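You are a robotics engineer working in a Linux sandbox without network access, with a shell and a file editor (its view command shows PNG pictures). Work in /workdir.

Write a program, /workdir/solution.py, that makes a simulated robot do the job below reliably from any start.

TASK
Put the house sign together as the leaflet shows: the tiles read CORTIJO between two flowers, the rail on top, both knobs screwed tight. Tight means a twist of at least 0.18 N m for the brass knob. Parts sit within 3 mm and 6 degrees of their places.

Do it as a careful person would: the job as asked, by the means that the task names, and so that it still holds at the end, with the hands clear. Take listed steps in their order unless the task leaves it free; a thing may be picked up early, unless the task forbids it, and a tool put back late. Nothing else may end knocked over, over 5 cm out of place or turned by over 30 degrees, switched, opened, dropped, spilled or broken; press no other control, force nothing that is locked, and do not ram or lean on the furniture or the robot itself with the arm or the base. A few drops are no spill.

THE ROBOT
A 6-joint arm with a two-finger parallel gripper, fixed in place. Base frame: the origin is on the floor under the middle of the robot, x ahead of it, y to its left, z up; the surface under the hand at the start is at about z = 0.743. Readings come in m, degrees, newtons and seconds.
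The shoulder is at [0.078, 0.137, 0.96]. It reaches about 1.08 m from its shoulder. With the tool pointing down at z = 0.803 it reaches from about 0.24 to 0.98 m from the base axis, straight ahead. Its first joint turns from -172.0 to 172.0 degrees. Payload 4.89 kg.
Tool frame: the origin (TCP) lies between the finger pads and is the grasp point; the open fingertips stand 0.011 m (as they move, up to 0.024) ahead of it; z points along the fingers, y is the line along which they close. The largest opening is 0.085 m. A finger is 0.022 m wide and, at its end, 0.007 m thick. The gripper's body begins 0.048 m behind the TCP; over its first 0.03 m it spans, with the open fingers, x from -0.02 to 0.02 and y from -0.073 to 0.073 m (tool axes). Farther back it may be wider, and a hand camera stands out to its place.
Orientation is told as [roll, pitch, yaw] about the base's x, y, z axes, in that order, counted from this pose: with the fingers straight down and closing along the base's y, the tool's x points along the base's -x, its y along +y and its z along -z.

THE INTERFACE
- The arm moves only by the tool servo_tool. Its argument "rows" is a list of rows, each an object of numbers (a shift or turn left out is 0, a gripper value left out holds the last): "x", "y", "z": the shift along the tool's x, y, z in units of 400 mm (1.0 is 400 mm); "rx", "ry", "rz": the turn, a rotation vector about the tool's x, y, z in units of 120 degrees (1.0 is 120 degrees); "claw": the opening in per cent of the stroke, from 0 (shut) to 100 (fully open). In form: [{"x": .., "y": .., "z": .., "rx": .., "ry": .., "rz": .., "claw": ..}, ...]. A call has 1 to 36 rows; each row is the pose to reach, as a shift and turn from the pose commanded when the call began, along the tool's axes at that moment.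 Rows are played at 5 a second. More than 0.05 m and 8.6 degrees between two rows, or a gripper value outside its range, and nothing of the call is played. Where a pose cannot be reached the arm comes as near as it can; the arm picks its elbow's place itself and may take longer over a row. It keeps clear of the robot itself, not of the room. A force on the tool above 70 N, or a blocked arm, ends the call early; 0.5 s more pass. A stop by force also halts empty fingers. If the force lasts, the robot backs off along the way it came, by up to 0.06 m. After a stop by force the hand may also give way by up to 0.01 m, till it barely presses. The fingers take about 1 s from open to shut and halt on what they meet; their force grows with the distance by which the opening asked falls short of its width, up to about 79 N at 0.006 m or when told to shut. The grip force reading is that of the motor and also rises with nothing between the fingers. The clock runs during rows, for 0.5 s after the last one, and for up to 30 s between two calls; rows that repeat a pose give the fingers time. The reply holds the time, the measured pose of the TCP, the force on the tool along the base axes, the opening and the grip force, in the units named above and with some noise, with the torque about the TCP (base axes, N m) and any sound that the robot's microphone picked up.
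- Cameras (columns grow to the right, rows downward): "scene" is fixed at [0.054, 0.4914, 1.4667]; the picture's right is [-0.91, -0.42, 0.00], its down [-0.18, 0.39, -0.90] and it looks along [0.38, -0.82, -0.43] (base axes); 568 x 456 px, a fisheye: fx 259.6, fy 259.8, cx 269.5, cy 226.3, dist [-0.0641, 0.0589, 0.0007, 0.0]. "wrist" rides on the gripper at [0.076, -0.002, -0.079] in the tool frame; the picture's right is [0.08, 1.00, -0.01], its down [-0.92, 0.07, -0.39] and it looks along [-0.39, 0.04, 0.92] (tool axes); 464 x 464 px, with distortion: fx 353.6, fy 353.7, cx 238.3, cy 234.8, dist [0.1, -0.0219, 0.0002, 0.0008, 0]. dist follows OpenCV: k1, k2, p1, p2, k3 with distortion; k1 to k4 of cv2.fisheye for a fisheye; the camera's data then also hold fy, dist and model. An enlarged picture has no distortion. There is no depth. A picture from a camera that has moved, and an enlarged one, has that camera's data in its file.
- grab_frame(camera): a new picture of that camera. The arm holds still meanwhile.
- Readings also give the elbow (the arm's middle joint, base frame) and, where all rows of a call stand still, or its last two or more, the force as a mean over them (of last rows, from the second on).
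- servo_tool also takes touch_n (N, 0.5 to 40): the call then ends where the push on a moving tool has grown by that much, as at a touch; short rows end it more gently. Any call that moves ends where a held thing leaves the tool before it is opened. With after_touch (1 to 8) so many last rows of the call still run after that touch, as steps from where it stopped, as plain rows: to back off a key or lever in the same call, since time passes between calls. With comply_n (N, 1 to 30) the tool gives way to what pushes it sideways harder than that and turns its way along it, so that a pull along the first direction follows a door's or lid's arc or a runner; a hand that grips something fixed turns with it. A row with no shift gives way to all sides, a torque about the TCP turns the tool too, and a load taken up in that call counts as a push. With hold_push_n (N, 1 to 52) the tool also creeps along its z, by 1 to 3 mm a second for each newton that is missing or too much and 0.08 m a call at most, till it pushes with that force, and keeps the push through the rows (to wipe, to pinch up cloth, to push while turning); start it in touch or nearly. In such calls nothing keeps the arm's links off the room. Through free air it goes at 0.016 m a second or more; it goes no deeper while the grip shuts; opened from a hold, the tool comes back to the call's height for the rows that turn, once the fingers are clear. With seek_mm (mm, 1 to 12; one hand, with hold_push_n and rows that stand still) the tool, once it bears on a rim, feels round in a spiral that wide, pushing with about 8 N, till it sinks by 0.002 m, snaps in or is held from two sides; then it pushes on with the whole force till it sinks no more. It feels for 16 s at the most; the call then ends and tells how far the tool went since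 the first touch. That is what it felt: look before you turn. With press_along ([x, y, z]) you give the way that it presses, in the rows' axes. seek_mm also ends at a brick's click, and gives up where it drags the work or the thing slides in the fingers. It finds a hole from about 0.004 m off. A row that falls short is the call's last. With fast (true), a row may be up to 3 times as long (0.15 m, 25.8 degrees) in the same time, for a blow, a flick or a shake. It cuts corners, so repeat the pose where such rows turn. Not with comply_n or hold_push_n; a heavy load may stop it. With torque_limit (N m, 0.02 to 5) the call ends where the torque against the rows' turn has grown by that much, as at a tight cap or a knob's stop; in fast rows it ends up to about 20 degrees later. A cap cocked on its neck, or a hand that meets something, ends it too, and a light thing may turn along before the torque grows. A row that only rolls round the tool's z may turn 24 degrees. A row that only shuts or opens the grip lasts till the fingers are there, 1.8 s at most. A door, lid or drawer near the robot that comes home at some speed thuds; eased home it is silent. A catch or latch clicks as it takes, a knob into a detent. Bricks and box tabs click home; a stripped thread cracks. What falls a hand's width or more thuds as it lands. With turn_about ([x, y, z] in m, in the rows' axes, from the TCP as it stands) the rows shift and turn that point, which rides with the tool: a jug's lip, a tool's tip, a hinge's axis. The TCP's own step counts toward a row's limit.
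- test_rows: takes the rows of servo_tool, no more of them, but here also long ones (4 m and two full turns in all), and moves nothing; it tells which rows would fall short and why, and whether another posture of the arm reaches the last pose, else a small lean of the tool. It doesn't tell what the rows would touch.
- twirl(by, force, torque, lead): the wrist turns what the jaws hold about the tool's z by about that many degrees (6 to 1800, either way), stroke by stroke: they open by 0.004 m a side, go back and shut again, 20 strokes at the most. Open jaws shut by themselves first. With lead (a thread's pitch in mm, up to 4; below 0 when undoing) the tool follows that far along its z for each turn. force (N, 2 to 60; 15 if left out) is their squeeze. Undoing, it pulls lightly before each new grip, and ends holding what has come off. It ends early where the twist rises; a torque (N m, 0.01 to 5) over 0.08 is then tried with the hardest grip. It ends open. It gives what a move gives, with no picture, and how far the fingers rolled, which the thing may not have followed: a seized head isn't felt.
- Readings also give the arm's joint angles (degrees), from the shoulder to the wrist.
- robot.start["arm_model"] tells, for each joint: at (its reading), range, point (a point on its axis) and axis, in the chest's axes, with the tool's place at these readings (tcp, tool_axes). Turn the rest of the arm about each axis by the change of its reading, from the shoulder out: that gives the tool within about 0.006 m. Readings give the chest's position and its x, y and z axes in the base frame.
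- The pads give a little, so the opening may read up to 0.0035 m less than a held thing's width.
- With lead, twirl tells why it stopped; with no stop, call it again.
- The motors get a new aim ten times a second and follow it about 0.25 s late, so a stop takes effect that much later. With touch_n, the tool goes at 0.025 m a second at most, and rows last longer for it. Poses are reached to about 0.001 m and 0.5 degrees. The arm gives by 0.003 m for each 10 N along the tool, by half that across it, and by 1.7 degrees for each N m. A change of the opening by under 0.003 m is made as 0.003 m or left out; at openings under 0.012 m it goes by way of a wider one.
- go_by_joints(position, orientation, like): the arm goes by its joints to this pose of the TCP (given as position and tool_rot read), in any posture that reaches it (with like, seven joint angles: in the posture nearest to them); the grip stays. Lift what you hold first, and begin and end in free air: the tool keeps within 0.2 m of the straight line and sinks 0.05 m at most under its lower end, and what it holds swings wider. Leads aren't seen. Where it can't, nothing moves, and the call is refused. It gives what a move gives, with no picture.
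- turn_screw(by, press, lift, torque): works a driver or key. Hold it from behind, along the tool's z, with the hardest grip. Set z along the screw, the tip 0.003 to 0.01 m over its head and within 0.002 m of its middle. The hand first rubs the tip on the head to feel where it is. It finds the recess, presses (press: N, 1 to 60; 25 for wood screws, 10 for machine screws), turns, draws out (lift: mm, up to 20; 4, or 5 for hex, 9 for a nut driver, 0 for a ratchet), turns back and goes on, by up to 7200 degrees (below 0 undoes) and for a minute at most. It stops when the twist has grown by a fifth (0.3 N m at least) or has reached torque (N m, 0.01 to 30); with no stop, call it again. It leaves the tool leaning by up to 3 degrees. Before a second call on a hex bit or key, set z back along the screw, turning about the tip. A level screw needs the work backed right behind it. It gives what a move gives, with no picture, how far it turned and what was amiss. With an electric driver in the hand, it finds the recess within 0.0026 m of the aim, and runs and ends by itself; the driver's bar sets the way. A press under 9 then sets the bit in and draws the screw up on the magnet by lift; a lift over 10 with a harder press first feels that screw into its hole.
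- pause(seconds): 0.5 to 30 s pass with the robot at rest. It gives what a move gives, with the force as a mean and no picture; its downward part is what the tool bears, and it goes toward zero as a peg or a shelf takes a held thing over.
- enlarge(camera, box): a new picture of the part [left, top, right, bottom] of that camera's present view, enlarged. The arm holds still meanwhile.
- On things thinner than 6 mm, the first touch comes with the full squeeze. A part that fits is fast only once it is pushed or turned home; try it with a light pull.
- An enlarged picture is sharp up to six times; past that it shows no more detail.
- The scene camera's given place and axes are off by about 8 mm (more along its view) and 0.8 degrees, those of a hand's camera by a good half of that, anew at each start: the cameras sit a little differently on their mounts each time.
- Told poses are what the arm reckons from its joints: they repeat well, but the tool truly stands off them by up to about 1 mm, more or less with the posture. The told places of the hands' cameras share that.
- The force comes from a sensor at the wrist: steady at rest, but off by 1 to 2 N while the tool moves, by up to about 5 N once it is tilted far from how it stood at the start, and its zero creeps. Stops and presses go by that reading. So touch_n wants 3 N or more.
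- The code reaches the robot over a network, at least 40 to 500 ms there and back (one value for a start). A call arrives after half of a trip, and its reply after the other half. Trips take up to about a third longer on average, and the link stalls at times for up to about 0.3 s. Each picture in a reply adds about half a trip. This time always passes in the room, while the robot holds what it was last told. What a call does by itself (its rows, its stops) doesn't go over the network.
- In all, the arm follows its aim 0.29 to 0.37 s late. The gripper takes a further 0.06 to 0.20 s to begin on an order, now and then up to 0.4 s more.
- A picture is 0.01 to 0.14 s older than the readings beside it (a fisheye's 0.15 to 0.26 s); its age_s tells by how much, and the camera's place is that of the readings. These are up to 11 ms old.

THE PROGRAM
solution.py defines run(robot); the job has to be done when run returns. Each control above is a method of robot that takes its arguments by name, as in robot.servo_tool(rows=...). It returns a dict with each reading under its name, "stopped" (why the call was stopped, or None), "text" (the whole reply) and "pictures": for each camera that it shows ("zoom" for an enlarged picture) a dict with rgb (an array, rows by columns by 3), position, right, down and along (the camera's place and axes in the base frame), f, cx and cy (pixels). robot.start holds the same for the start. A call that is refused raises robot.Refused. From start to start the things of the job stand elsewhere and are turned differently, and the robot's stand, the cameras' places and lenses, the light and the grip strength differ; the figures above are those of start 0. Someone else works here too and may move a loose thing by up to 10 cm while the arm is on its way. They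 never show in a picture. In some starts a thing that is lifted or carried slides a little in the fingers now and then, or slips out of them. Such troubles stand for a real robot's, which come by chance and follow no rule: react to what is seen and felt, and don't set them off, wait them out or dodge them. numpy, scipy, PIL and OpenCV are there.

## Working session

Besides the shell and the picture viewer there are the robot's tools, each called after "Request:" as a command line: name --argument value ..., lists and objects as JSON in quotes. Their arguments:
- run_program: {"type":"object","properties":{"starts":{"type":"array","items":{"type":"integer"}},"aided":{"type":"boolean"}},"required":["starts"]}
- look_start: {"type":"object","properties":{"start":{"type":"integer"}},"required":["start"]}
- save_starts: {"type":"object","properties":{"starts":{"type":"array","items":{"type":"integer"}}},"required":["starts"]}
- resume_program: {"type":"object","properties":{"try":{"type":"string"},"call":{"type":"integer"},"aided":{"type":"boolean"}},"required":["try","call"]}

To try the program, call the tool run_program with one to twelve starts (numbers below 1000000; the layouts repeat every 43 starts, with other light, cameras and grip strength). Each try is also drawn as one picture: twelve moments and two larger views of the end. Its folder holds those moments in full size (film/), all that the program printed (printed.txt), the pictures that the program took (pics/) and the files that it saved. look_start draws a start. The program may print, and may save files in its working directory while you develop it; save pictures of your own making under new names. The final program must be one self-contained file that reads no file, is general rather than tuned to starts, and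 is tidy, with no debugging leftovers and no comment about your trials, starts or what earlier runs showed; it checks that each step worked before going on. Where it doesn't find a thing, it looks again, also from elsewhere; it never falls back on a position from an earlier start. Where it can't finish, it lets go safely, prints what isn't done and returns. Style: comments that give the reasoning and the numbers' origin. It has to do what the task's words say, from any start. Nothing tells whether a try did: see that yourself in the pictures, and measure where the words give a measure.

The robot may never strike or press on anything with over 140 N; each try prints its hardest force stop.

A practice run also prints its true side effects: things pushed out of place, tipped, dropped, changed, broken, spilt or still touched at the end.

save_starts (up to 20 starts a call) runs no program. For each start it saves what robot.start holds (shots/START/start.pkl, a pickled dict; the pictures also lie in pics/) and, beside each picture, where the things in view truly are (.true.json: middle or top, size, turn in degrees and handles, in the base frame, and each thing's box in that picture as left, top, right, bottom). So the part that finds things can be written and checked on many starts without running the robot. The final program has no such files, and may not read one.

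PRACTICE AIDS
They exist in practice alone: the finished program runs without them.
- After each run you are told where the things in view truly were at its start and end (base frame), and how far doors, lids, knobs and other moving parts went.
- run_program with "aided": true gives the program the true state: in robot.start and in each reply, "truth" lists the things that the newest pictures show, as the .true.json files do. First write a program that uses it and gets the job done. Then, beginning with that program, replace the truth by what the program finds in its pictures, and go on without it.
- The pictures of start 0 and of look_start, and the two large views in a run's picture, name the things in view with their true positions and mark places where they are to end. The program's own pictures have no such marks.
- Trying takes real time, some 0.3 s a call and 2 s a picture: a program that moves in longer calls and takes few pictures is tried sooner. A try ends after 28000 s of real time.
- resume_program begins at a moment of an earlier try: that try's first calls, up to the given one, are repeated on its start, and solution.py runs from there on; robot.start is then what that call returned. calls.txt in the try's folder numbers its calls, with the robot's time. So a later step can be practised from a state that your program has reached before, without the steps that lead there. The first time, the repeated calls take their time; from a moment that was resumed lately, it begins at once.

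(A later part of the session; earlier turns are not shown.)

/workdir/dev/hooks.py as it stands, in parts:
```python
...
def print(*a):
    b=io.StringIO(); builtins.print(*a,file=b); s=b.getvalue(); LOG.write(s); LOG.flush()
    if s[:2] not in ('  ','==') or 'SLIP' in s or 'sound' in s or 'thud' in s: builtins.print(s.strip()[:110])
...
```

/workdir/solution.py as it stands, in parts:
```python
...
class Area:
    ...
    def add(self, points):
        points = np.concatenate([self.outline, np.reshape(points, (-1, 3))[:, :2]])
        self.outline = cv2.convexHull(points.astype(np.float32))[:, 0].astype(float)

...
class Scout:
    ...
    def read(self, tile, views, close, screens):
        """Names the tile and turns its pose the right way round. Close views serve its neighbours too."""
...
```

```bash
cd /workdir && ls && wc -l src/*.py && cat build.sh && python tools/mkresume.py 029_start25 "tightening" pass; ./build.sh dev /tmp/x.py; cat /tmp/x.py | head -60
```

```text
build.sh
dev
pics
runs
shots
solution.py
src
start0
tools
   108 src/00_head.py
   148 src/10_arm.py
   168 src/20_view.py
   189 src/30_fit.py
    97 src/35_calib.py
    79 src/40_parts.py
   107 src/50_find.py
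    95 src/55_read.py
   158 src/60_bench.py
   174 src/70_grasp.py
   364 src/80_scout.py
   174 src/85_hand.py
   294 src/90_job.py
  2155 total
#!/bin/bash
# build.sh dev [extra.py] : with hooks ; build.sh : final
cd /workdir
if [ "$1" = dev ]; then cat src/*.py dev/hooks.py $2 > solution.py; else cat src/*.py | grep -v '#DEV$' > solution.py; fi
python -c "import ast;ast.parse(open('solution.py').read())" && wc -l solution.py
call 640
2256 solution.py

STATE={'call': 640, 'table': 0.7307588569183531, 'mount': ([-0.004014128292025674, -0.0008106393772675685, 0.004924151084500435], [0.07193038693356135, -0.06962358059549727, 0.24867287507650104]), 'bearing': 21.2753709762926, 'frame': {'shape': 'FRAME', 'p': [0.85639, 0.31286, 0.73076], 'r': [0.0, 0.0, -80.772], 's': 0.99117, 'name': 'frame'}, 'loose': [], 'holders': [{'shape': 'HOLDER', 'p': [0.67331, 0.41394, 0.73076], 'r': [0.0, 0.0, 119.371], 's': 0.99117, 'name': None}, {'shape': 'HOLDER', 'p': [0.5979, 0.50532, 0.73076], 'r': [0.0, 0.0, 115.287], 's': 0.99117, 'name': None}, {'shape': 'HOLDER', 'p': [0.65211, 0.45191, 0.73076], 'r': [0.0, 0.0, -60.084], 's': 0.99117, 'name': None}, {'shape': 'HOLDER', 'p': [0.70077, 0.36333, 0.73076], 'r': [0.0, 0.0, 118.931], 's': 0.99117, 'name': None}, {'shape': 'HOLDER', 'p': [0.61122, 0.21743, 0.73076], 'r': [0.0, 0.0, 129.033], 's': 0.99117, 'name': None}, {'shape': 'HOLDER', 'p': [0.63986, 0.18187, 0.73076], 'r': [0.0, 0.0, 128.779], 's': 0.99117, 'name': None}, {'shape': 'HOLDER', 'p': [0.66839, 0.14627, 0.73076], 'r': [0.0, 0.0, -51.76], 's': 0.99117, 'name': None}, {'shape': 'HOLDER', 'p': [0.63098, 0.4898, 0.73076], 'r': [0.0, 0.0, 118.13], 's': 0.99117, 'name': None}, {'shape': 'HOLDER', 'p': [0.58248, 0.25332, 0.73076], 'r': [0.0, 0.0, 129.114], 's': 0.99117, 'name':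 None}], 'fitted': {('tile', 0): {'shape': 'TILE', 'p': [-0.13282, 0.0, 0.01189], 'r': [0.0, 0.0, 0.0], 's': 0.99117, 'name': 'flower'}, ('tile', 1): {'shape': 'TILE', 'p': [-0.09961, 0.0, 0.01189], 'r': [0.0, 0.0, 0.0], 's': 0.99117, 'name': 'C'}, ('tile', 2): {'shape': 'TILE', 'p': [-0.06641, 0.0, 0.01189], 'r': [0.0, 0.0, 0.0], 's': 0.99117, 'name': 'O'}, ('tile', 3): {'shape': 'TILE', 'p': [-0.0332, 0.0, 0.01189], 'r': [0.0, 0.0, 0.0], 's': 0.99117, 'name': 'R'}, ('tile', 4): {'shape': 'TILE', 'p': [0.0, 0.0, 0.01189], 'r': [0.0, 0.0, 0.0], 's': 0.99117, 'name': 'T'}, ('tile', 5): {'shape': 'TILE', 'p': [0.0332, 0.0, 0.01189], 'r': [0.0, 0.0, 0.0], 's': 0.99117, 'name': 'I'}, ('tile', 6): {'shape': 'TILE', 'p': [0.06641, 0.0, 0.01189], 'r': [0.0, 0.0, 0.0], 's': 0.99117, 'name': 'J'}, ('tile', 7): {'shape': 'TILE', 'p': [0.09961, 0.0, 0.01189], 'r': [0.0, 0.0, 0.0], 's': 0.99117, 'name': 'O'}, ('tile', 8): {'shape': 'TILE', 'p': [0.13282, 0.0, 0.01189], 'r': [0.0, 0.0, 0.0], 's': 0.99117, 'name': 'flower'}, 'rail': {'shape': 'RAIL', 'p': [0.0, 0.0, 0.07146], 'r': [0.0, 0.0, 180.0], 's': 0.99117, 'name': 'rail'}, ('knob', -1): {'shape': 'KNOB', 'p': [-0.15928, 0.0, 0.08326], 'r': [-0.0, -0.0, -96.615], 's': 0.99117, 'name': 'knob'}, ('knob', 1): {'shape': 'KNOB', 'p': [0.15928, 0.0, 0.08326], 'r': [-0.0, -0.0, -117.72], 's': 0.99117, 'name': 'knob'}}, 'top': [[0.9186062216758728, 0.14424443244934082], [0.8809481859207153, 0.4914024770259857], [0.7400782108306885, 0.6426190733909607], [0.5882803201675415, 0.5173261165618896], [0.5399982333183289, 0.3692612946033478], [0.5702727437019348, 0.26268085837364197], [0.7650481462478638, -0.06253653019666672], [0.7723738551139832, -0.06217452511191368], [0.7806591391563416, -0.058868423104286194], [0.7871422171592712, -0.05372026190161705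], [0.7932233810424805, -0.044890645891427994]], 'room': [[0.8809481859207153, 0.4914024770259857], [0.7936154007911682, 0.8041951060295105], [0.7766028642654419, 0.8088688254356384], [0.5046781301498413, 0.5872693657875061], [0.05999999865889549, 0.0], [0.7650481462478638, -0.06253653019666672], [0.7723738551139832, -0.06217452511191368], [0.7806591391563416, -0.058868423104286194], [0.7871422171592712, -0.05372026190161705], [0.7932233810424805, -0.044890645891427994], [0.9186062216758728, 0.14424443244934082]], 'step': 'tightening the knobs'}
def _run(robot):
    robot.start['arm_model']={'at': [-12.53, 13.27, 0.0, 100.16, 113.45, 90.0, -12.53], 'range': [[-170.0, 170.0], [-95.0, 112.0], [0.0, 0.0], [2.0, 164.0], [-66.0, 273.0], [-170.0, 170.0], [-175.0, 175.0]], 'point': [[0.06, 0.0, 0.0], [0.0899, 0.1347, 0.0], [0.0899, 0.1347, 0.0], [0.1568, -0.0143, 0.4137], [0.5079, -0.0923, 0.2577], [0.5354, 0.0316, 0.2577], [0.633, 0.0099, 0.1578]], 'axis': [[0.0, 0.0, 1.0], [0.2169, 0.9762, 0.0], [0.0, 0.0, 0.0], [0.2169, 0.9762, 0.0], [-0.2169, -0.9762, 0.0], [-0.9762, 0.2169, -0.0002], [0.0002, 0.0, -1.0]], 'slides': [False, False, False, False, False, False, False], 'tcp': [0.6331, 0.0099, 0.0157], 'tool_axes': [[-1.0, 0.0, -0.0002], [0.0, 1.0, 0.0], [0.0002, 0.0, -1.0]]}
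    job=Job(robot); b=job.bench; st=STATE
    def mk(d): return Thing(globals()[d['shape']],Pose(d['p'],turn(d['r'])),d['s'],d['name'])
    b.lens.mount,b.lens.doubt=Pose(st['mount'][0],turn(st['mount'][1])),MM
    b.table=st['table']; b.frame=job.scout.last_frame=mk(st['frame']); b.loose=[mk(d) for d in st['loose']]; b.clutter=[mk(d) for d in st['holders']]
    b.fitted={k:mk(d) for k,d in st['fitted'].items()}; b.top.outline=np.array(st['top']); b.room.outline=np.array(st['room'])
    job.scout.bearing=st['bearing']; job.scout.wood=0.35
    pass
    steps=list(job.steps()); steps=steps[[s[0] for s in steps].index(st['step']):]
    while steps and job.attempt(*steps[0]):
        if 'zzz' in steps.pop(0)[0]: break
    job.withdraw(); print('left',len(steps))
```

```bash
cd /workdir && cat src/90_job.py
```

```text
# ---------------------------------------------------------------- the job

THREAD_PITCH = 1 * MM  # M6
TIGHT = 0.18  # N m


class Job:
    """The leaflet's steps. Each one checks its result, and can be tried again after Trouble."""

    def __init__(self, robot):
        self.arm = Arm(robot)
        self.bench = Bench(self.arm, Lens(self.arm))
        self.scout = Scout(self.bench)
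        self.hand = Hand(self.scout)
        self.twists = {-1: 0.0, 1: 0.0}  # that the knob at each end has had

    def steps(self):
        yield "finding the parts", self.scout.take_stock
        yield "bringing the frame within reach", self.bring_frame_near
        for number, name in enumerate(SIGN):
            yield f"tile {number + 1} ({name})", partial(self.set_tile, number)
        yield "the rail", self.set_rail
        yield "starting the left knob", partial(self.start_knob, -1)
        yield "starting the right knob", partial(self.start_knob, 1)
        yield "tightening the knobs", self.tighten_knobs
        yield "the last check of the tiles", self.proofread

    def seat(self, x, z, yaw=0):
        """A pose in the frame's coordinates, from nominal millimetres."""
        return upright(np.array([x, 0, z]) * MM * self.bench.frame.scale, yaw)

    def over(self, seat, along=0):
        """Carries the held part over its seat. Returns the seat's pose as it is seen from there,
        which takes out the arm's own error. Only near an end does that show how far along it is."""
        bench, frame = self.bench, self.bench.frame
        self.hand.carry(frame.pose * seat)
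        seen = fit(frame.moved(frame.pose), [bench.lens.look()], (3, 1.5, 1), (along, 2, 0, 0, 0, 0, 0),
                   bench.assembly(frame)[1:] + bench.in_hand(), frame.pose.R)
        print('  over', (frame.pose.into(seen.pose.p) * 1000).round(1), '%.2f' % seen.match)  #DEV
        if not seen.seen(0.08):  # iron on iron is faint, the more so in the hand's shadow
            self.scout.lose(frame)
            raise Trouble("the frame isn't where it was")
        return seen.pose * seat

    def accept(self, key, part, seat):
        """Enters a part as fitted if it was seen down in its seat. Pockets and studs leave only a millimetre
        of play, so what can be amiss is its height and its tilt; 3 mm and 6 degrees are allowed."""
        place = self.bench.frame.pose * seat
        offset = part.middle - part.moved(place).middle
        print('  accept', part.name, (place.into(part.pose.p) * 1000).round(1), turn_of(place.R.T @ part.pose.R).round(1), '%.2f' % part.match)  #DEV
        if not part.seen(0.1):
            self.scout.lose(part)
            raise Trouble(f"the {part.name} isn't seen in its place")
        if abs(offset[2]) > 2.5 * MM or norm(offset) > 5 * MM or part.pose.angle_to(place) > 4:
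            raise Trouble(f"the {part.name} doesn't sit right")
        self.bench.loose.remove(part)
        self.bench.fitted[key] = part.moved(seat)

    def bring_frame_near(self):
        """The knobs can only be turned with the fingers straight down, so the frame may have to come nearer."""
        bench, frame = self.bench, self.bench.frame
        if stud_overreach(self.arm, frame) < 0:
            return
        if not self.hand.nudge(frame, frame_grasps(frame), nearer_places(bench, frame, stud_overreach)):
            raise Trouble("there is no room to bring the frame nearer")
        self.scout.check_frame()
        if stud_overreach(self.arm, bench.frame) > 0:
            raise Trouble("a stud is still out of reach")

    def see_tile(self, tile):
        """A tile in the frame as a view of its face shows it: where it sits, and what it reads."""
        bench = self.bench
        screens = [other for other in bench.assembly(bench.frame) if norm(other.pose.p - tile.pose.p) > 5 * MM]
        view = self.scout.inspect(tile.out(FACE[::12, ::15]), slanting(tile.pose.yaw + 90, 42), 0.03, screens=screens)
        # The walls hold it in y. Its glazed border could pass for its top, but it reads only at its true height.
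        for rise in (0, 4, 8, 12):
            seen = fit(tile.moved(tile.pose.shifted(rise * MM * Z)), [view], (3, 1.5, 1), (3, 0, 3, 0, 4, 0, 0),
                       screens, tile.pose.R)
            seen.name = read_face(seen, [view], screens)
            if seen.name in SIGN:
                break
        return seen

    def set_tile(self, number):
        seat = self.seat((number - len(SIGN) // 2) * PITCH, POCKET_FLOOR)
        place = Thing(TILE, self.bench.frame.pose * seat, self.bench.frame.scale)
        stray = next((other for other in self.bench.loose if other.name != SIGN[number] and overlaps(place, other)), None)
        if stray and not self.hand.rearrange(stray):
            raise Trouble(f"the {stray.name} is in the way")
        self.hand.fetch(SIGN[number], [place.pose])
        goal = self.over(seat)
        # A pocket leaves half a millimetre all round. A tile that rubs in it drops home when it is let go.
        self.hand.insert(goal, 31 * MM, 4 * MM, 7, [(0, 0, 0), (1, 0, 0), (-1, 0, 0), (0, 1, 0), (0, -1, 0),
                                                    (2, 0, 0), (-2, 0, 0), (3.5, 0, 0), (-3.5, 0, 0)])
        tile = self.hand.release(goal)
        seen = self.see_tile(tile)
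        tile.pose, tile.match = seen.pose, seen.match * (seen.name == tile.name)
        self.accept(("tile", number), tile, seat)

    def checked_rail(self):
        rail = next(thing for thing in self.bench.loose if thing.shape is RAIL)
        if not self.scout.measure(rail, others=self.bench.parts()).seen(0.1):
            self.scout.lose(rail)
            raise Trouble("the rail isn't where it was")
        return rail

    def set_rail(self):
        self.scout.check_frame()
        bench, frame, rail = self.bench, self.bench.frame, self.checked_rail()
        seats = [self.seat(0, POST_TOP, yaw) for yaw in (0, 180)]  # it fits either way round
        goals = [frame.pose * seat for seat in seats]
        if (rail.stands and rail_overreach(self.arm, rail) > 0
                and self.hand.nudge(rail, awkward_rail_grasps(rail), nearer_places(bench, rail, rail_overreach))):
            self.checked_rail()
        seat = seats[self.hand.fetch("rail", goals)]
        goal = self.over(seat)
        # The holes find the studs from 1.5 mm off; on a stud's tip the rail stops 15 mm high.
        shifts = sorted(product((0, -2, 2, -4, 4), (0, -1.5, 1.5), (0, -0.5, 0.5)),
                        key=lambda shift: norm(np.array(shift) * (1, 1.5, 4.5)))
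        self.hand.insert(goal, 25 * MM, 6 * MM, 6, shifts[:21])
        rail = self.hand.release(goal)
        self.scout.check_frame()
        side = min((-90, 90), key=lambda side: abs(wrap(rail.pose.yaw + side - self.arm.bearing(rail.pose.p))))
        views = [self.scout.inspect(rail.out(end * STUD * MM * X), slanting(rail.pose.yaw + side, slant), 0.04)
                 for end, slant in ((-1, 0), (-1, 45), (1, 45), (1, 0))]
        seen = best_of(fit(rail.moved(frame.pose * seat.shifted(rise * MM * Z)), views, (4, 2, 1),
                           (2, 2, 5, 0, 2, 1, 0), axes=rail.pose.R) for rise in (0, 6, 12))
        rail.pose, rail.match = seen.pose, seen.match
        self.accept("rail", rail, seat)

    def start_knob(self, end):
        """Sets a knob on a stud and gives it the first turn without letting go."""
        self.scout.check_frame()
        arm, bench, frame = self.arm, self.bench, self.bench.frame
        height = STUD_TOP - 5.5  # its countersink takes in that much of the stud before the threads meet
        first = arm.posture(Pose(frame.out(end * STUD * MM * X), DOWN))[1]
        seat = self.seat(end * STUD, height, first + 160 - frame.pose.yaw)  # with the last joint wound right back
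        self.hand.fetch("knob", [frame.pose * seat])
        goal = self.over(seat, along=2)
        tool = self.hand.tool_for(goal)
        self.hand.lower(goal, 11 * MM, 4)
        for seek in ({}, {"seek_mm": 3}):  # on the edge of its countersink a push centres it; seeking drags the frame
            if arm.pose.p[2] - tool.p[2] > 2 * MM:
                arm.play([arm.pose] * 8, hold_push_n=8, **seek)
                print('  seek', seek, ((arm.pose.p - tool.p) * 1000).round(1), arm.force)  #DEV
        if not -5 * MM < arm.pose.p[2] - tool.p[2] < 2 * MM:
            raise Trouble("the knob doesn't go onto the stud")
        arm.spin(165 - arm.roll, 10, hold_push_n=4, torque_limit=0.2)
        show(arm, '  turned'); print('  ', ((arm.pose.p - tool.p) * 1000).round(1), arm.reply['stopped'])  #DEV
        # A light pull: a thread that has taken holds the hand back. 7 N would lift that end of the sign.
        arm.move(arm.pose.shifted(1 * MM * Z))
        if arm.move(arm.pose.shifted(5 * MM * Z), step=0.5 * MM, touch_n=5):
            raise Trouble("the knob's thread hasn't taken")
        show(arm, '  pulled'); print('  ', ((arm.pose.p - tool.p) * 1000).round(1), arm.reply['stopped'])  #DEV
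        knob = self.hand.release(goal)
        bench.loose.remove(knob)
        bench.fitted["knob", end] = knob.moved(seat)

    def knob_gap(self, end):
        """How far the knob's foot is seen above the rail."""
        bench, frame = self.bench, self.bench.frame
        knob = bench.fitted["knob", end]
        centre = knob.moved(frame.pose * knob.pose).middle
        views = [self.scout.inspect(centre, slanting(self.arm.bearing(centre) + yaw, 40), 0.035) for yaw in (-60, 60)]
        seat = frame.pose * self.seat(end * STUD, POST_TOP + RAIL_THICK)
        seen = best_of(fit(knob.moved(seat.shifted(rise * MM * Z)), views, (4, 2, 1), (3, 3, 3, 0, 0, 0, 0))
                       for rise in (0, 5))
        print('  gap', (seat.into(seen.pose.p) * 1000).round(1), '%.2f' % seen.match)  #DEV
        if not seen.seen(0.1):
            del bench.fitted["knob", end]
            self.scout.lose(seen)
            raise Trouble("the knob isn't on its stud")
        return seen.pose.p[2] - seat.p[2]

    def wrench(self, zero):
        """Turns on in small steps and returns the twist reached. That rises by 0.02 N m a degree, until
        the pads slip or the sign turns along. Single readings chatter by 0.1 N m, so four are averaged."""
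        readings, twists = [0, 0, 0], [0]
        while twists[-1] < TIGHT + 0.12 and self.arm.roll < 160:
            self.arm.spin(2 if max(readings[-3:]) > 0.08 else 5)
            readings.append(self.arm.torque[2] - zero)
            twists.append(np.mean(readings[-4:]))
            patience = 1 if max(twists) > TIGHT + 0.06 else 8  # slipping pads catch again within 20 degrees
            if max(twists[-patience:]) < max(twists) > 0.12:
                break
        print('  twists', np.round(readings[3:], 2).tolist(), zero)  #DEV
        return max(twists)

    def follow_sign(self, pivot):
        """Finds the sign again after it may have swung along with a knob. Returns by how many degrees it has."""
        bench, frame, before = self.bench, self.bench.frame, self.bench.frame.pose
        view = self.scout.inspect(pivot, margin=0.1)
        guesses = [frame.moved(before.turned(-angle * Z, pivot)) for angle in range(0, 46, 3)]
        frame.pose = best_of(fit(guess, [view], (4, 2, 1.2), others=bench.assembly(guess)) for guess in guesses).pose
        self.scout.check_frame()
        print('  swing %.1f' % before.angle_to(frame.pose), np.round([g.match for g in guesses], 2)[:8])  #DEV
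        return before.angle_to(frame.pose)

    def tighten_knob(self, end):
        """Strokes with a soft grip, which slips harmlessly when the knob comes down on the rail,
        then small steps with the hardest grip. Returns the twist reached."""
        if ("knob", end) not in self.bench.fitted:
            self.start_knob(end)
        self.scout.check_frame()
        self.knob_gap(end)
        arm, bench, frame = self.arm, self.bench, self.bench.frame
        width = KNOB_WIDTH * MM * frame.scale
        place = frame.out(np.array([end * STUD, 0, POST_TOP + RAIL_THICK + 4]) * MM) + tip_reach(width) * Z
        tool = Pose(place, pointing(arm.posture(Pose(place, DOWN))[1] + 165))

        def regrip(opening):
            arm.grip(width + 12 * MM)
            arm.spin(-165 - arm.roll)
            bench.go(tool)
            if abs(arm.grip(opening) - width) > 3.5 * MM:
                raise Trouble(f"the fingers shut to {arm.opening / MM:.1f} mm at the knob")

        bench.travel(bench.raised(tool), width + 16 * MM)
        try:
            bench.go(tool, step=5 * MM, touch_n=6)
            turned = 0
            while turned < 9 * 360:  # seven turns bring it down
                regrip(width - 2 * MM)
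                free = arm.spin(330, 15, THREAD_PITCH, torque_limit=0.1)
                turned += max(arm.roll + 165, 60)
                print('  stroke', arm.roll, arm.opening, arm.reply['grip_force'], arm.force, arm.torque, arm.reply['stopped'])  #DEV
                if not free and "torque" in arm.reply["stopped"]:
                    break
            arm.grip(width + 12 * MM)
            arm.spin(-165 - arm.roll)
            arm.feel()
            zero = arm.torque[2]
            regrip(0)
            twist = self.wrench(zero)
        finally:
            arm.grip(width + 16 * MM)
            arm.move(arm.drawn_in(arm.pose.shifted(0.045 * Z)), step=0.012)
        if self.follow_sign(place) > 5:
            twist = max(twist, 0.25)  # half of the sign's 18 N, dragged 0.33 m out with a friction of only 0.08
        if self.knob_gap(end) > 2 * MM:
            raise Trouble("the knob isn't down on the rail")
        return twist

    def tighten_knobs(self):
        enough = TIGHT + 0.03  # the zero of the reading is that uncertain
        for end, twist in self.twists.items():
            if twist < enough:
                self.twists[end] = self.tighten_knob(end)
        felt = "{:.2f} and {:.2f} N m".format(*self.twists.values())
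        if min(self.twists.values()) < enough:
            raise Trouble(f"the twists rose to only {felt}")
        print(f"The knobs are tightened to {felt}.")

    def proofread(self):
        self.scout.check_frame()
        for number, name in enumerate(SIGN):
            tile = self.bench.fitted["tile", number]
            if self.see_tile(tile.moved(self.bench.frame.pose * tile.pose)).name != name:
                raise Trouble(f"tile {number + 1} reads wrong")

    def attempt(self, name, step):
        """Tries a step up to five times. Tells whether it worked."""
        for tries in range(5):
            try:
                self.hand.put_away()
                if tries and self.bench.frame:
                    self.scout.check_frame()
                if tries == 3:
                    self.bench.loose, self.scout.lost = [], []  # something else may have moved: see everything afresh
                self.scout.take_stock()
                step()
                return True
            except (Trouble, self.arm.robot.Refused) as trouble:
                print(f"Trouble with {name}: {trouble}.")
        return False

    def withdraw(self):
        """Ends with empty fingers, high up between the robot and the work."""
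        try:
            self.hand.put_away()
            bearing = self.arm.bearing(self.arm.wrist(self.arm.pose))
            self.bench.travel(Pose(self.arm.around(0.55, bearing, self.bench.table + 0.3), pointing(bearing, 10)))
        except (Trouble, self.arm.robot.Refused) as trouble:
            print(f"The hand could not be taken clear: {trouble}.")


def run(robot):
    job = Job(robot)
    steps = list(job.steps())
    while steps and job.attempt(*steps[0]):
        steps.pop(0)
    job.withdraw()
    print("Not done: " + ", ".join(name for name, _ in steps) + "." if steps else "The sign is put together.")
```

Request:
resume_program --try "029_start25" --call 640 --aided true

```text
start 25: the program ran to its end; ended at 1760 s after 149 calls; force stops 0; side effects: none; picture: runs/043_start25/film.png
truly, at the start (base frame, m): iron sign frame middle [0.863, 0.313, 0.775], turned -85.0 degrees; flower tile middle [0.611, 0.218, 0.766], turned 129.0 degrees; letter c tile middle [0.598, 0.505, 0.767], turned 115.0 degrees; letter o tile middle [0.631, 0.49, 0.767], turned 118.0 degrees; letter r tile middle [0.652, 0.452, 0.767], turned -60.0 degrees; letter t tile middle [0.668, 0.146, 0.766], turned -52.0 degrees; letter i tile middle [0.582, 0.253, 0.766], turned 129.0 degrees; letter j tile middle [0.64, 0.182, 0.766], turned 129.0 degrees; letter o tile middle [0.673, 0.414, 0.767], turned 119.0 degrees; flower tile middle [0.701, 0.363, 0.767], turned 119.0 degrees; top rail middle [0.74, 0.643, 0.737], turned -105.0 degrees; brass knob middle [0.756, 0.105, 0.747], turned -108.0 degrees; brass knob middle [0.776, -0.048, 0.743], turned -152.0 degrees; short tile holder middle [0.625, 0.2, 0.739], turned -51.0 degrees; kitchen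 light switch middle [0.555, -0.291, 1.172], turned to 10.0 degrees (shut -10.0, open 10.0); pantry light switch middle [0.426, -0.301, 1.172], turned to 10.0 degrees (shut -10.0, open 10.0)
truly, at the end (base frame, m): iron sign frame middle [0.851, 0.31, 0.775], turned -86.0 degrees; flower tile middle [0.862, 0.178, 0.773], turned -86.0 degrees; letter c tile middle [0.843, 0.409, 0.773], turned -85.0 degrees; letter o tile middle [0.859, 0.211, 0.773], turned -85.0 degrees; letter r tile middle [0.848, 0.344, 0.773], turned -86.0 degrees; letter t tile middle [0.851, 0.31, 0.773], turned -85.0 degrees; letter i tile middle [0.854, 0.277, 0.773], turned -85.0 degrees; letter j tile middle [0.856, 0.244, 0.773], turned -85.0 degrees; letter o tile middle [0.846, 0.377, 0.773], turned -85.0 degrees; flower tile middle [0.841, 0.442, 0.773], turned -85.0 degrees; top rail middle [0.851, 0.31, 0.801], turned 95.0 degrees; brass knob middle [0.839, 0.469, 0.824], turned -166.0 degrees; brass knob middle [0.864, 0.152, 0.824], turned 15.0 degrees; short tile holder middle [0.625, 0.2, 0.739], turned -51.0 degrees; kitchen light switch middle [0.555, -0.291, 1.172], turned to 10.0 degrees (shut -10.0, open 10.0); long tile holder middle [0.652, 0.452, 0.739], turned -61.0 degrees
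truly, parts that move: kitchen light switch turns from -10 (shut) to 10 (open) degrees: 10 at the start, 10 to 10 on the way, 10 at the end; pantry light switch turns from -10 (shut) to 10 (open) degrees: 10 at the start, 10 to 10 on the way, 10 at the end
The knobs are tightened to 0.31 and 0.31 N m.
left 0
real 1056 pics 30 calls 119
```

```bash
cd /workdir && grep -n "twists\|swing\|gap\|Trouble" runs/043_start25/log.txt | cut -c1-300
```

```text
3:  gap [-0.7 -0.   4.6] 0.81
9:  twists [0.1, 0.06, 0.26, 0.18, 0.22, 0.21, 0.27, 0.44, 0.33] -0.01
11:  swing 3.6 [0.98 0.98 0.98 0.55 0.5  0.43 0.41 0.46]
12:  gap [-0.3  0.   0.7] 0.82
14:  gap [0.1 0.2 4.7] 0.80
20:  twists [-0.03, 0.01, 0.29, 0.24, 0.34, 0.37] -0.01
22:  swing 1.5 [0.96 0.97 0.67 0.55 0.44 0.39 0.43 0.39]
23:  gap [-0.4  0.5  0.9] 0.77
```

View /workdir/runs/043_start25/film.png

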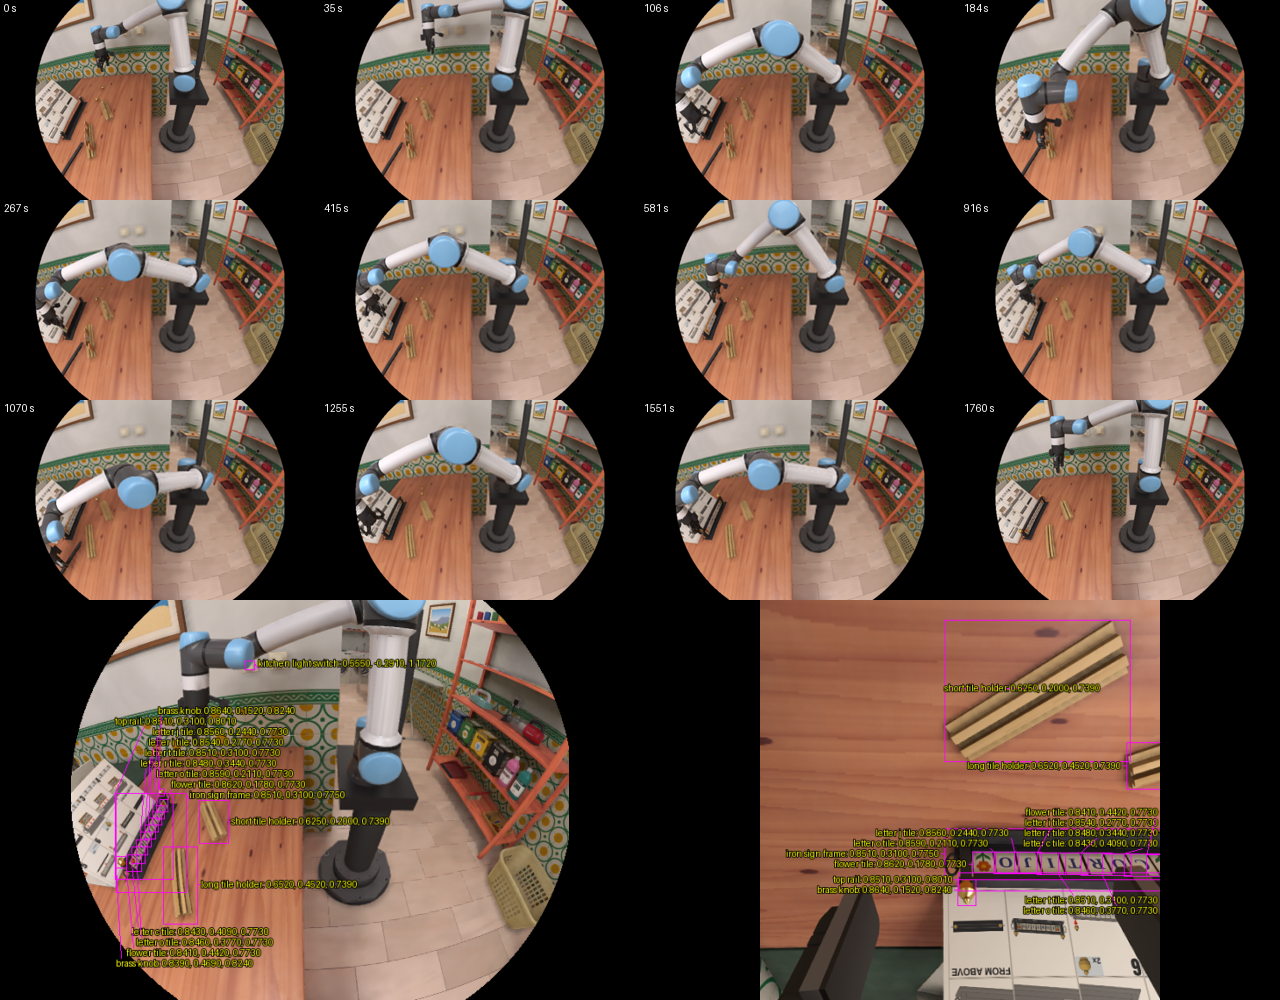

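```bash
cd /workdir && cat dev/hooks.py && ./build.sh && awk 'length>120{print FILENAME":"FNR": "length": "$0}' solution.py && python - <<'E'
import ast,re
src=open('/workdir/solution.py').read()
t=ast.parse(src)
names=set()
for n in ast.walk(t):
    if isinstance(n,(ast.FunctionDef,ast.ClassDef)): names.add(n.name)
    if isinstance(n,(ast.Import,ast.ImportFrom)):
        for a in n.names: names.add(a.asname or a.name)
for n in t.body:
    if isinstance(n,ast.Assign):
        for x in ast.walk(n):
            if isinstance(x,ast.Name) and isinstance(x.ctx,ast.Store): names.add(x.id)
for n in sorted(names):
    if len(re.findall(r'\b'+re.escape(n)+r'\b',src))<2: print('unused',n)
E
```

```text
# ---- development hooks
import pickle, time, traceback
SHOTS=[]; TAG=['']; JOB=[]; FITS=[]; CALLS=[0]
np.set_printoptions(suppress=True,precision=4,linewidth=200)
_look=Lens.look
def look(self,*a,**k):
    rob=self.arm.robot; box={}
    class P:
        def enlarge(s,**kk): box['r']=rob.enlarge(**kk); return box['r']
    self.arm.robot=P()
    try: v=_look(self,*a,**k)
    finally: self.arm.robot=rob
    st=[f.name for f in traceback.extract_stack()[:-1]]
    SHOTS.append(dict(pic=box['r']['pictures']['zoom'],truth=box['r'].get('truth'),tool=(v.tool.p,v.tool.R),opening=self.arm.opening,mount=(self.mount.p,self.mount.R),tag=[n for n in st if n not in ('inspect','<listcomp>','glance','w')][-1],stack=st[-5:]))
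    v.index=len(SHOTS)-1
    return v
Lens.look=look
_fit=fit
def fit(thing,views,*a,**k):
    p0=thing.pose; _fit(thing,views,*a,**k)
    st=[f.name for f in traceback.extract_stack()[:-1] if f.name not in ('<genexpr>','best_of','<listcomp>')]
    FITS.append(dict(by=st[-1],shape=[n for n,v in globals().items() if v is thing.shape][:1],views=[getattr(v,'index',-1) for v in views],p0=(p0.p,p0.R),p=(thing.pose.p,thing.pose.R),scale=thing.scale,match=thing.match,name=thing.name))
    return thing
def save(**extra): pickle.dump(dict(shots=SHOTS,fits=FITS,**extra),open('shots.pkl','wb'))
def T(r,name): return [t for t in r['truth'] if name in t['name']]
def show(a,tag=''):
    r=a.reply
    print(tag,r['clock'],r['position'],r['tool_rot'],'F',r.get('mean force',r['contact_force']),'T',r['torque'],'w',r['gripper_width'],r['grip_force'],extras(r) or '')
def extras(r): return {k:v for k,v in r.items() if k not in ('mean force','clock','position','tool_rot','contact_force','torque','gripper_width','grip_force','stopped','text','joint angles','elbow','chest position','chest axes','truth','pictures','arm_model','stops so far','hardest press of base, trunk or arm so far') and not k.startswith('joints allow')}
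def wrapm(cls,name,before=None,after=None):
    f=getattr(cls,name)
    def w(self,*a,**k):
        if before: before(self,*a,**k)
        r=f(self,*a,**k)
        if after: after(self,r,*a,**k)
        return r
    setattr(cls,name,w)
T0=time.time()
def _note(self,r,reply):
    CALLS[0]+=1
    e={k:v for k,v in extras(reply).items() if 'changed by as much' not in str(v) and 'torque grew' not in str(v)}
    if e: print('   !',CALLS[0]+len(SHOTS),reply['clock'],reply['position'],reply['gripper_width'],str(e)[:170])
wrapm(Arm,'note',after=_note)
wrapm(Job,'__init__',after=lambda s,r,*a:JOB.append(s))
def tp(t): return dict(shape=[n for n,v in globals().items() if v is t.shape][0],p=t.pose.p.round(5).tolist(),r=turn_of(t.pose.R).round(3).tolist(),s=round(float(t.scale),5),name=t.name)
STATES=[]
def state(j):
    b=j.bench
    return dict(call=CALLS[0]+len(SHOTS),table=float(b.table),mount=(b.lens.mount.p.tolist(),turn_of(b.lens.mount.R).tolist()),bearing=j.scout.bearing and float(j.scout.bearing),frame=b.frame and tp(b.frame),loose=[tp(t) for t in b.loose],holders=[tp(t) for t in b.clutter],fitted={k:tp(t) for k,t in b.fitted.items()},top=b.top.outline.tolist(),room=b.room.outline.tolist())
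def _att(s,name,step):
    STATES.append(dict(state(s),step=name)); print('==',name,'call',CALLS[0]+len(SHOTS),'pic',len(SHOTS),'t',s.arm.reply['clock'],'real %.0f'%(time.time()-T0))
wrapm(Job,'attempt',before=_att)
def near_truth(t):
    for s in SHOTS[::-1]:
        c=[u for u in s['truth'] or [] if norm(np.array(u['centre'][:2])-t.middle[:2])<0.015 and 'holder' not in u['name']]
        if c: return '| true %s %s yaw %s tilt %s z %s'%(c[0]['name'],((t.middle-c[0]['centre'])[:2]*1000).round(1),c[0]['yaw'],c[0]['tilt'],c[0]['foot_top_z'][0])
    return ''
def desc(t): return '%s %s yaw %.1f up %.2f m %.2f %s'%(t.name,t.pose.p,t.pose.yaw if t.stands else heading(t.pose.R[:,2]),t.pose.R[2,2],t.match,near_truth(t))
wrapm(Scout,'enter',before=lambda s,t:print('  enter',len(SHOTS),desc(t)))
wrapm(Scout,'find_frame',after=lambda s,r,*a:print('  frame',s.bench.frame and (desc(s.bench.frame),round(float(s.bench.frame.scale),4)),'table %.4f'%s.bench.table))
wrapm(Scout,'spot_frame',after=lambda s,r:print('  bearing %.1f'%r))
def lastfit():
    f=FITS[-1]; return '%s %s m %.2f'%((Pose(*f['p0']).into(f['p'][0])*1000).round(1),turn_of(f['p0'][1].T@f['p'][1]).round(2),f['match'])
wrapm(Scout,'measure',after=lambda s,r,*a,**k:print('  measure',r.name,lastfit()))
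def _g(s,thing,point,yaw,width,gap,depth,lift,tilt=0,lean=0,cost=0.0): s.d='x%d g%.0f z%.0f w%.0f t%d l%d'%(point[0],gap,point[2]-depth,width,tilt,lean)
wrapm(Grasp,'__init__',before=_g)
wrapm(Hand,'pick',after=lambda s,r,t,g:print('  picked',t.name,g.d,'look',lastfit(),'w %.1f'%((s.arm.opening-g.width)*1000)))
def true_hold(b):
    t=b.in_hand()[0]; c=[u for u in SHOTS[-1]['truth'] or [] if norm(np.array(u['centre'])-t.middle)<0.03]
    if not c: return ''
    d=(c[0]['centre']-t.middle)@t.pose.R*1000-[0,0,{KNOB:4.5,RAIL:-3.75}.get(t.shape,0)]
    return 'TRUE %s tilt %s'%(d.round(1),c[0]['tilt'])+(' SLIP' if norm(d)>2.8 or 1<c[0]['tilt']<88 else '')
import builtins, io
LOG=open('log.txt','w')
def print(*a):
    b=io.StringIO(); builtins.print(*a,file=b); s=b.getvalue(); LOG.write(s); LOG.flush()
    if s[:2] not in ('  ','==') or 'SLIP' in s or 'sound' in s or 'thud' in s: builtins.print(s.strip()[:110])
_run=run
def run(robot):
    try: _run(robot)
    finally:
        try:
            JOB[0].bench.lens.look()
        finally: save(states=STATES)
        print('real %.0f'%(time.time()-T0),'pics',len(SHOTS),'calls',CALLS[0])
2142 solution.py
solution.py:177: 124:             if self.radius(wrist) < nearest or self.overreach(pose) > 0 or abs(self.posture(pose)[2]) > self.roll_limit - 5:
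solution.py:1007: 121:     """For fingers that close along this line: a level way between them, that line, and the steepest way between them."""
solution.py:1260: 122:         goals = [thing.resting(place.R @ turn(yaw * Z) @ turn(roll * X), place.p) for place in places for yaw in (0, 180)]
solution.py:1282: 130:                      + (norm(swing(-Z, tool.R[:, 2])) / 45) ** 4 + 0.5 * number / len(tools) for number, tool in enumerate(tools)]
solution.py:1550: 122:         """Fits the frame or the rail to close views of both its ends, from straight above, where heights don't matter."""
solution.py:1704: 121:         fit(thing, [view], (4, 2, 1.2), (0 if long else 5, 5, 0, 0, 0, spin, 0), bench.parts(), turn(thing.pose.yaw * Z))
solution.py:1757: 122:         """Lowers the thing at each of the shifts (x and y in mm, yaw) in turn, until it gets within slack of the goal."""
solution.py:1943: 122:         stray = next((other for other in self.bench.loose if other.name != SIGN[number] and overlaps(place, other)), None)
unused STUD_RADIUS
unused __mul__
unused on_level
```

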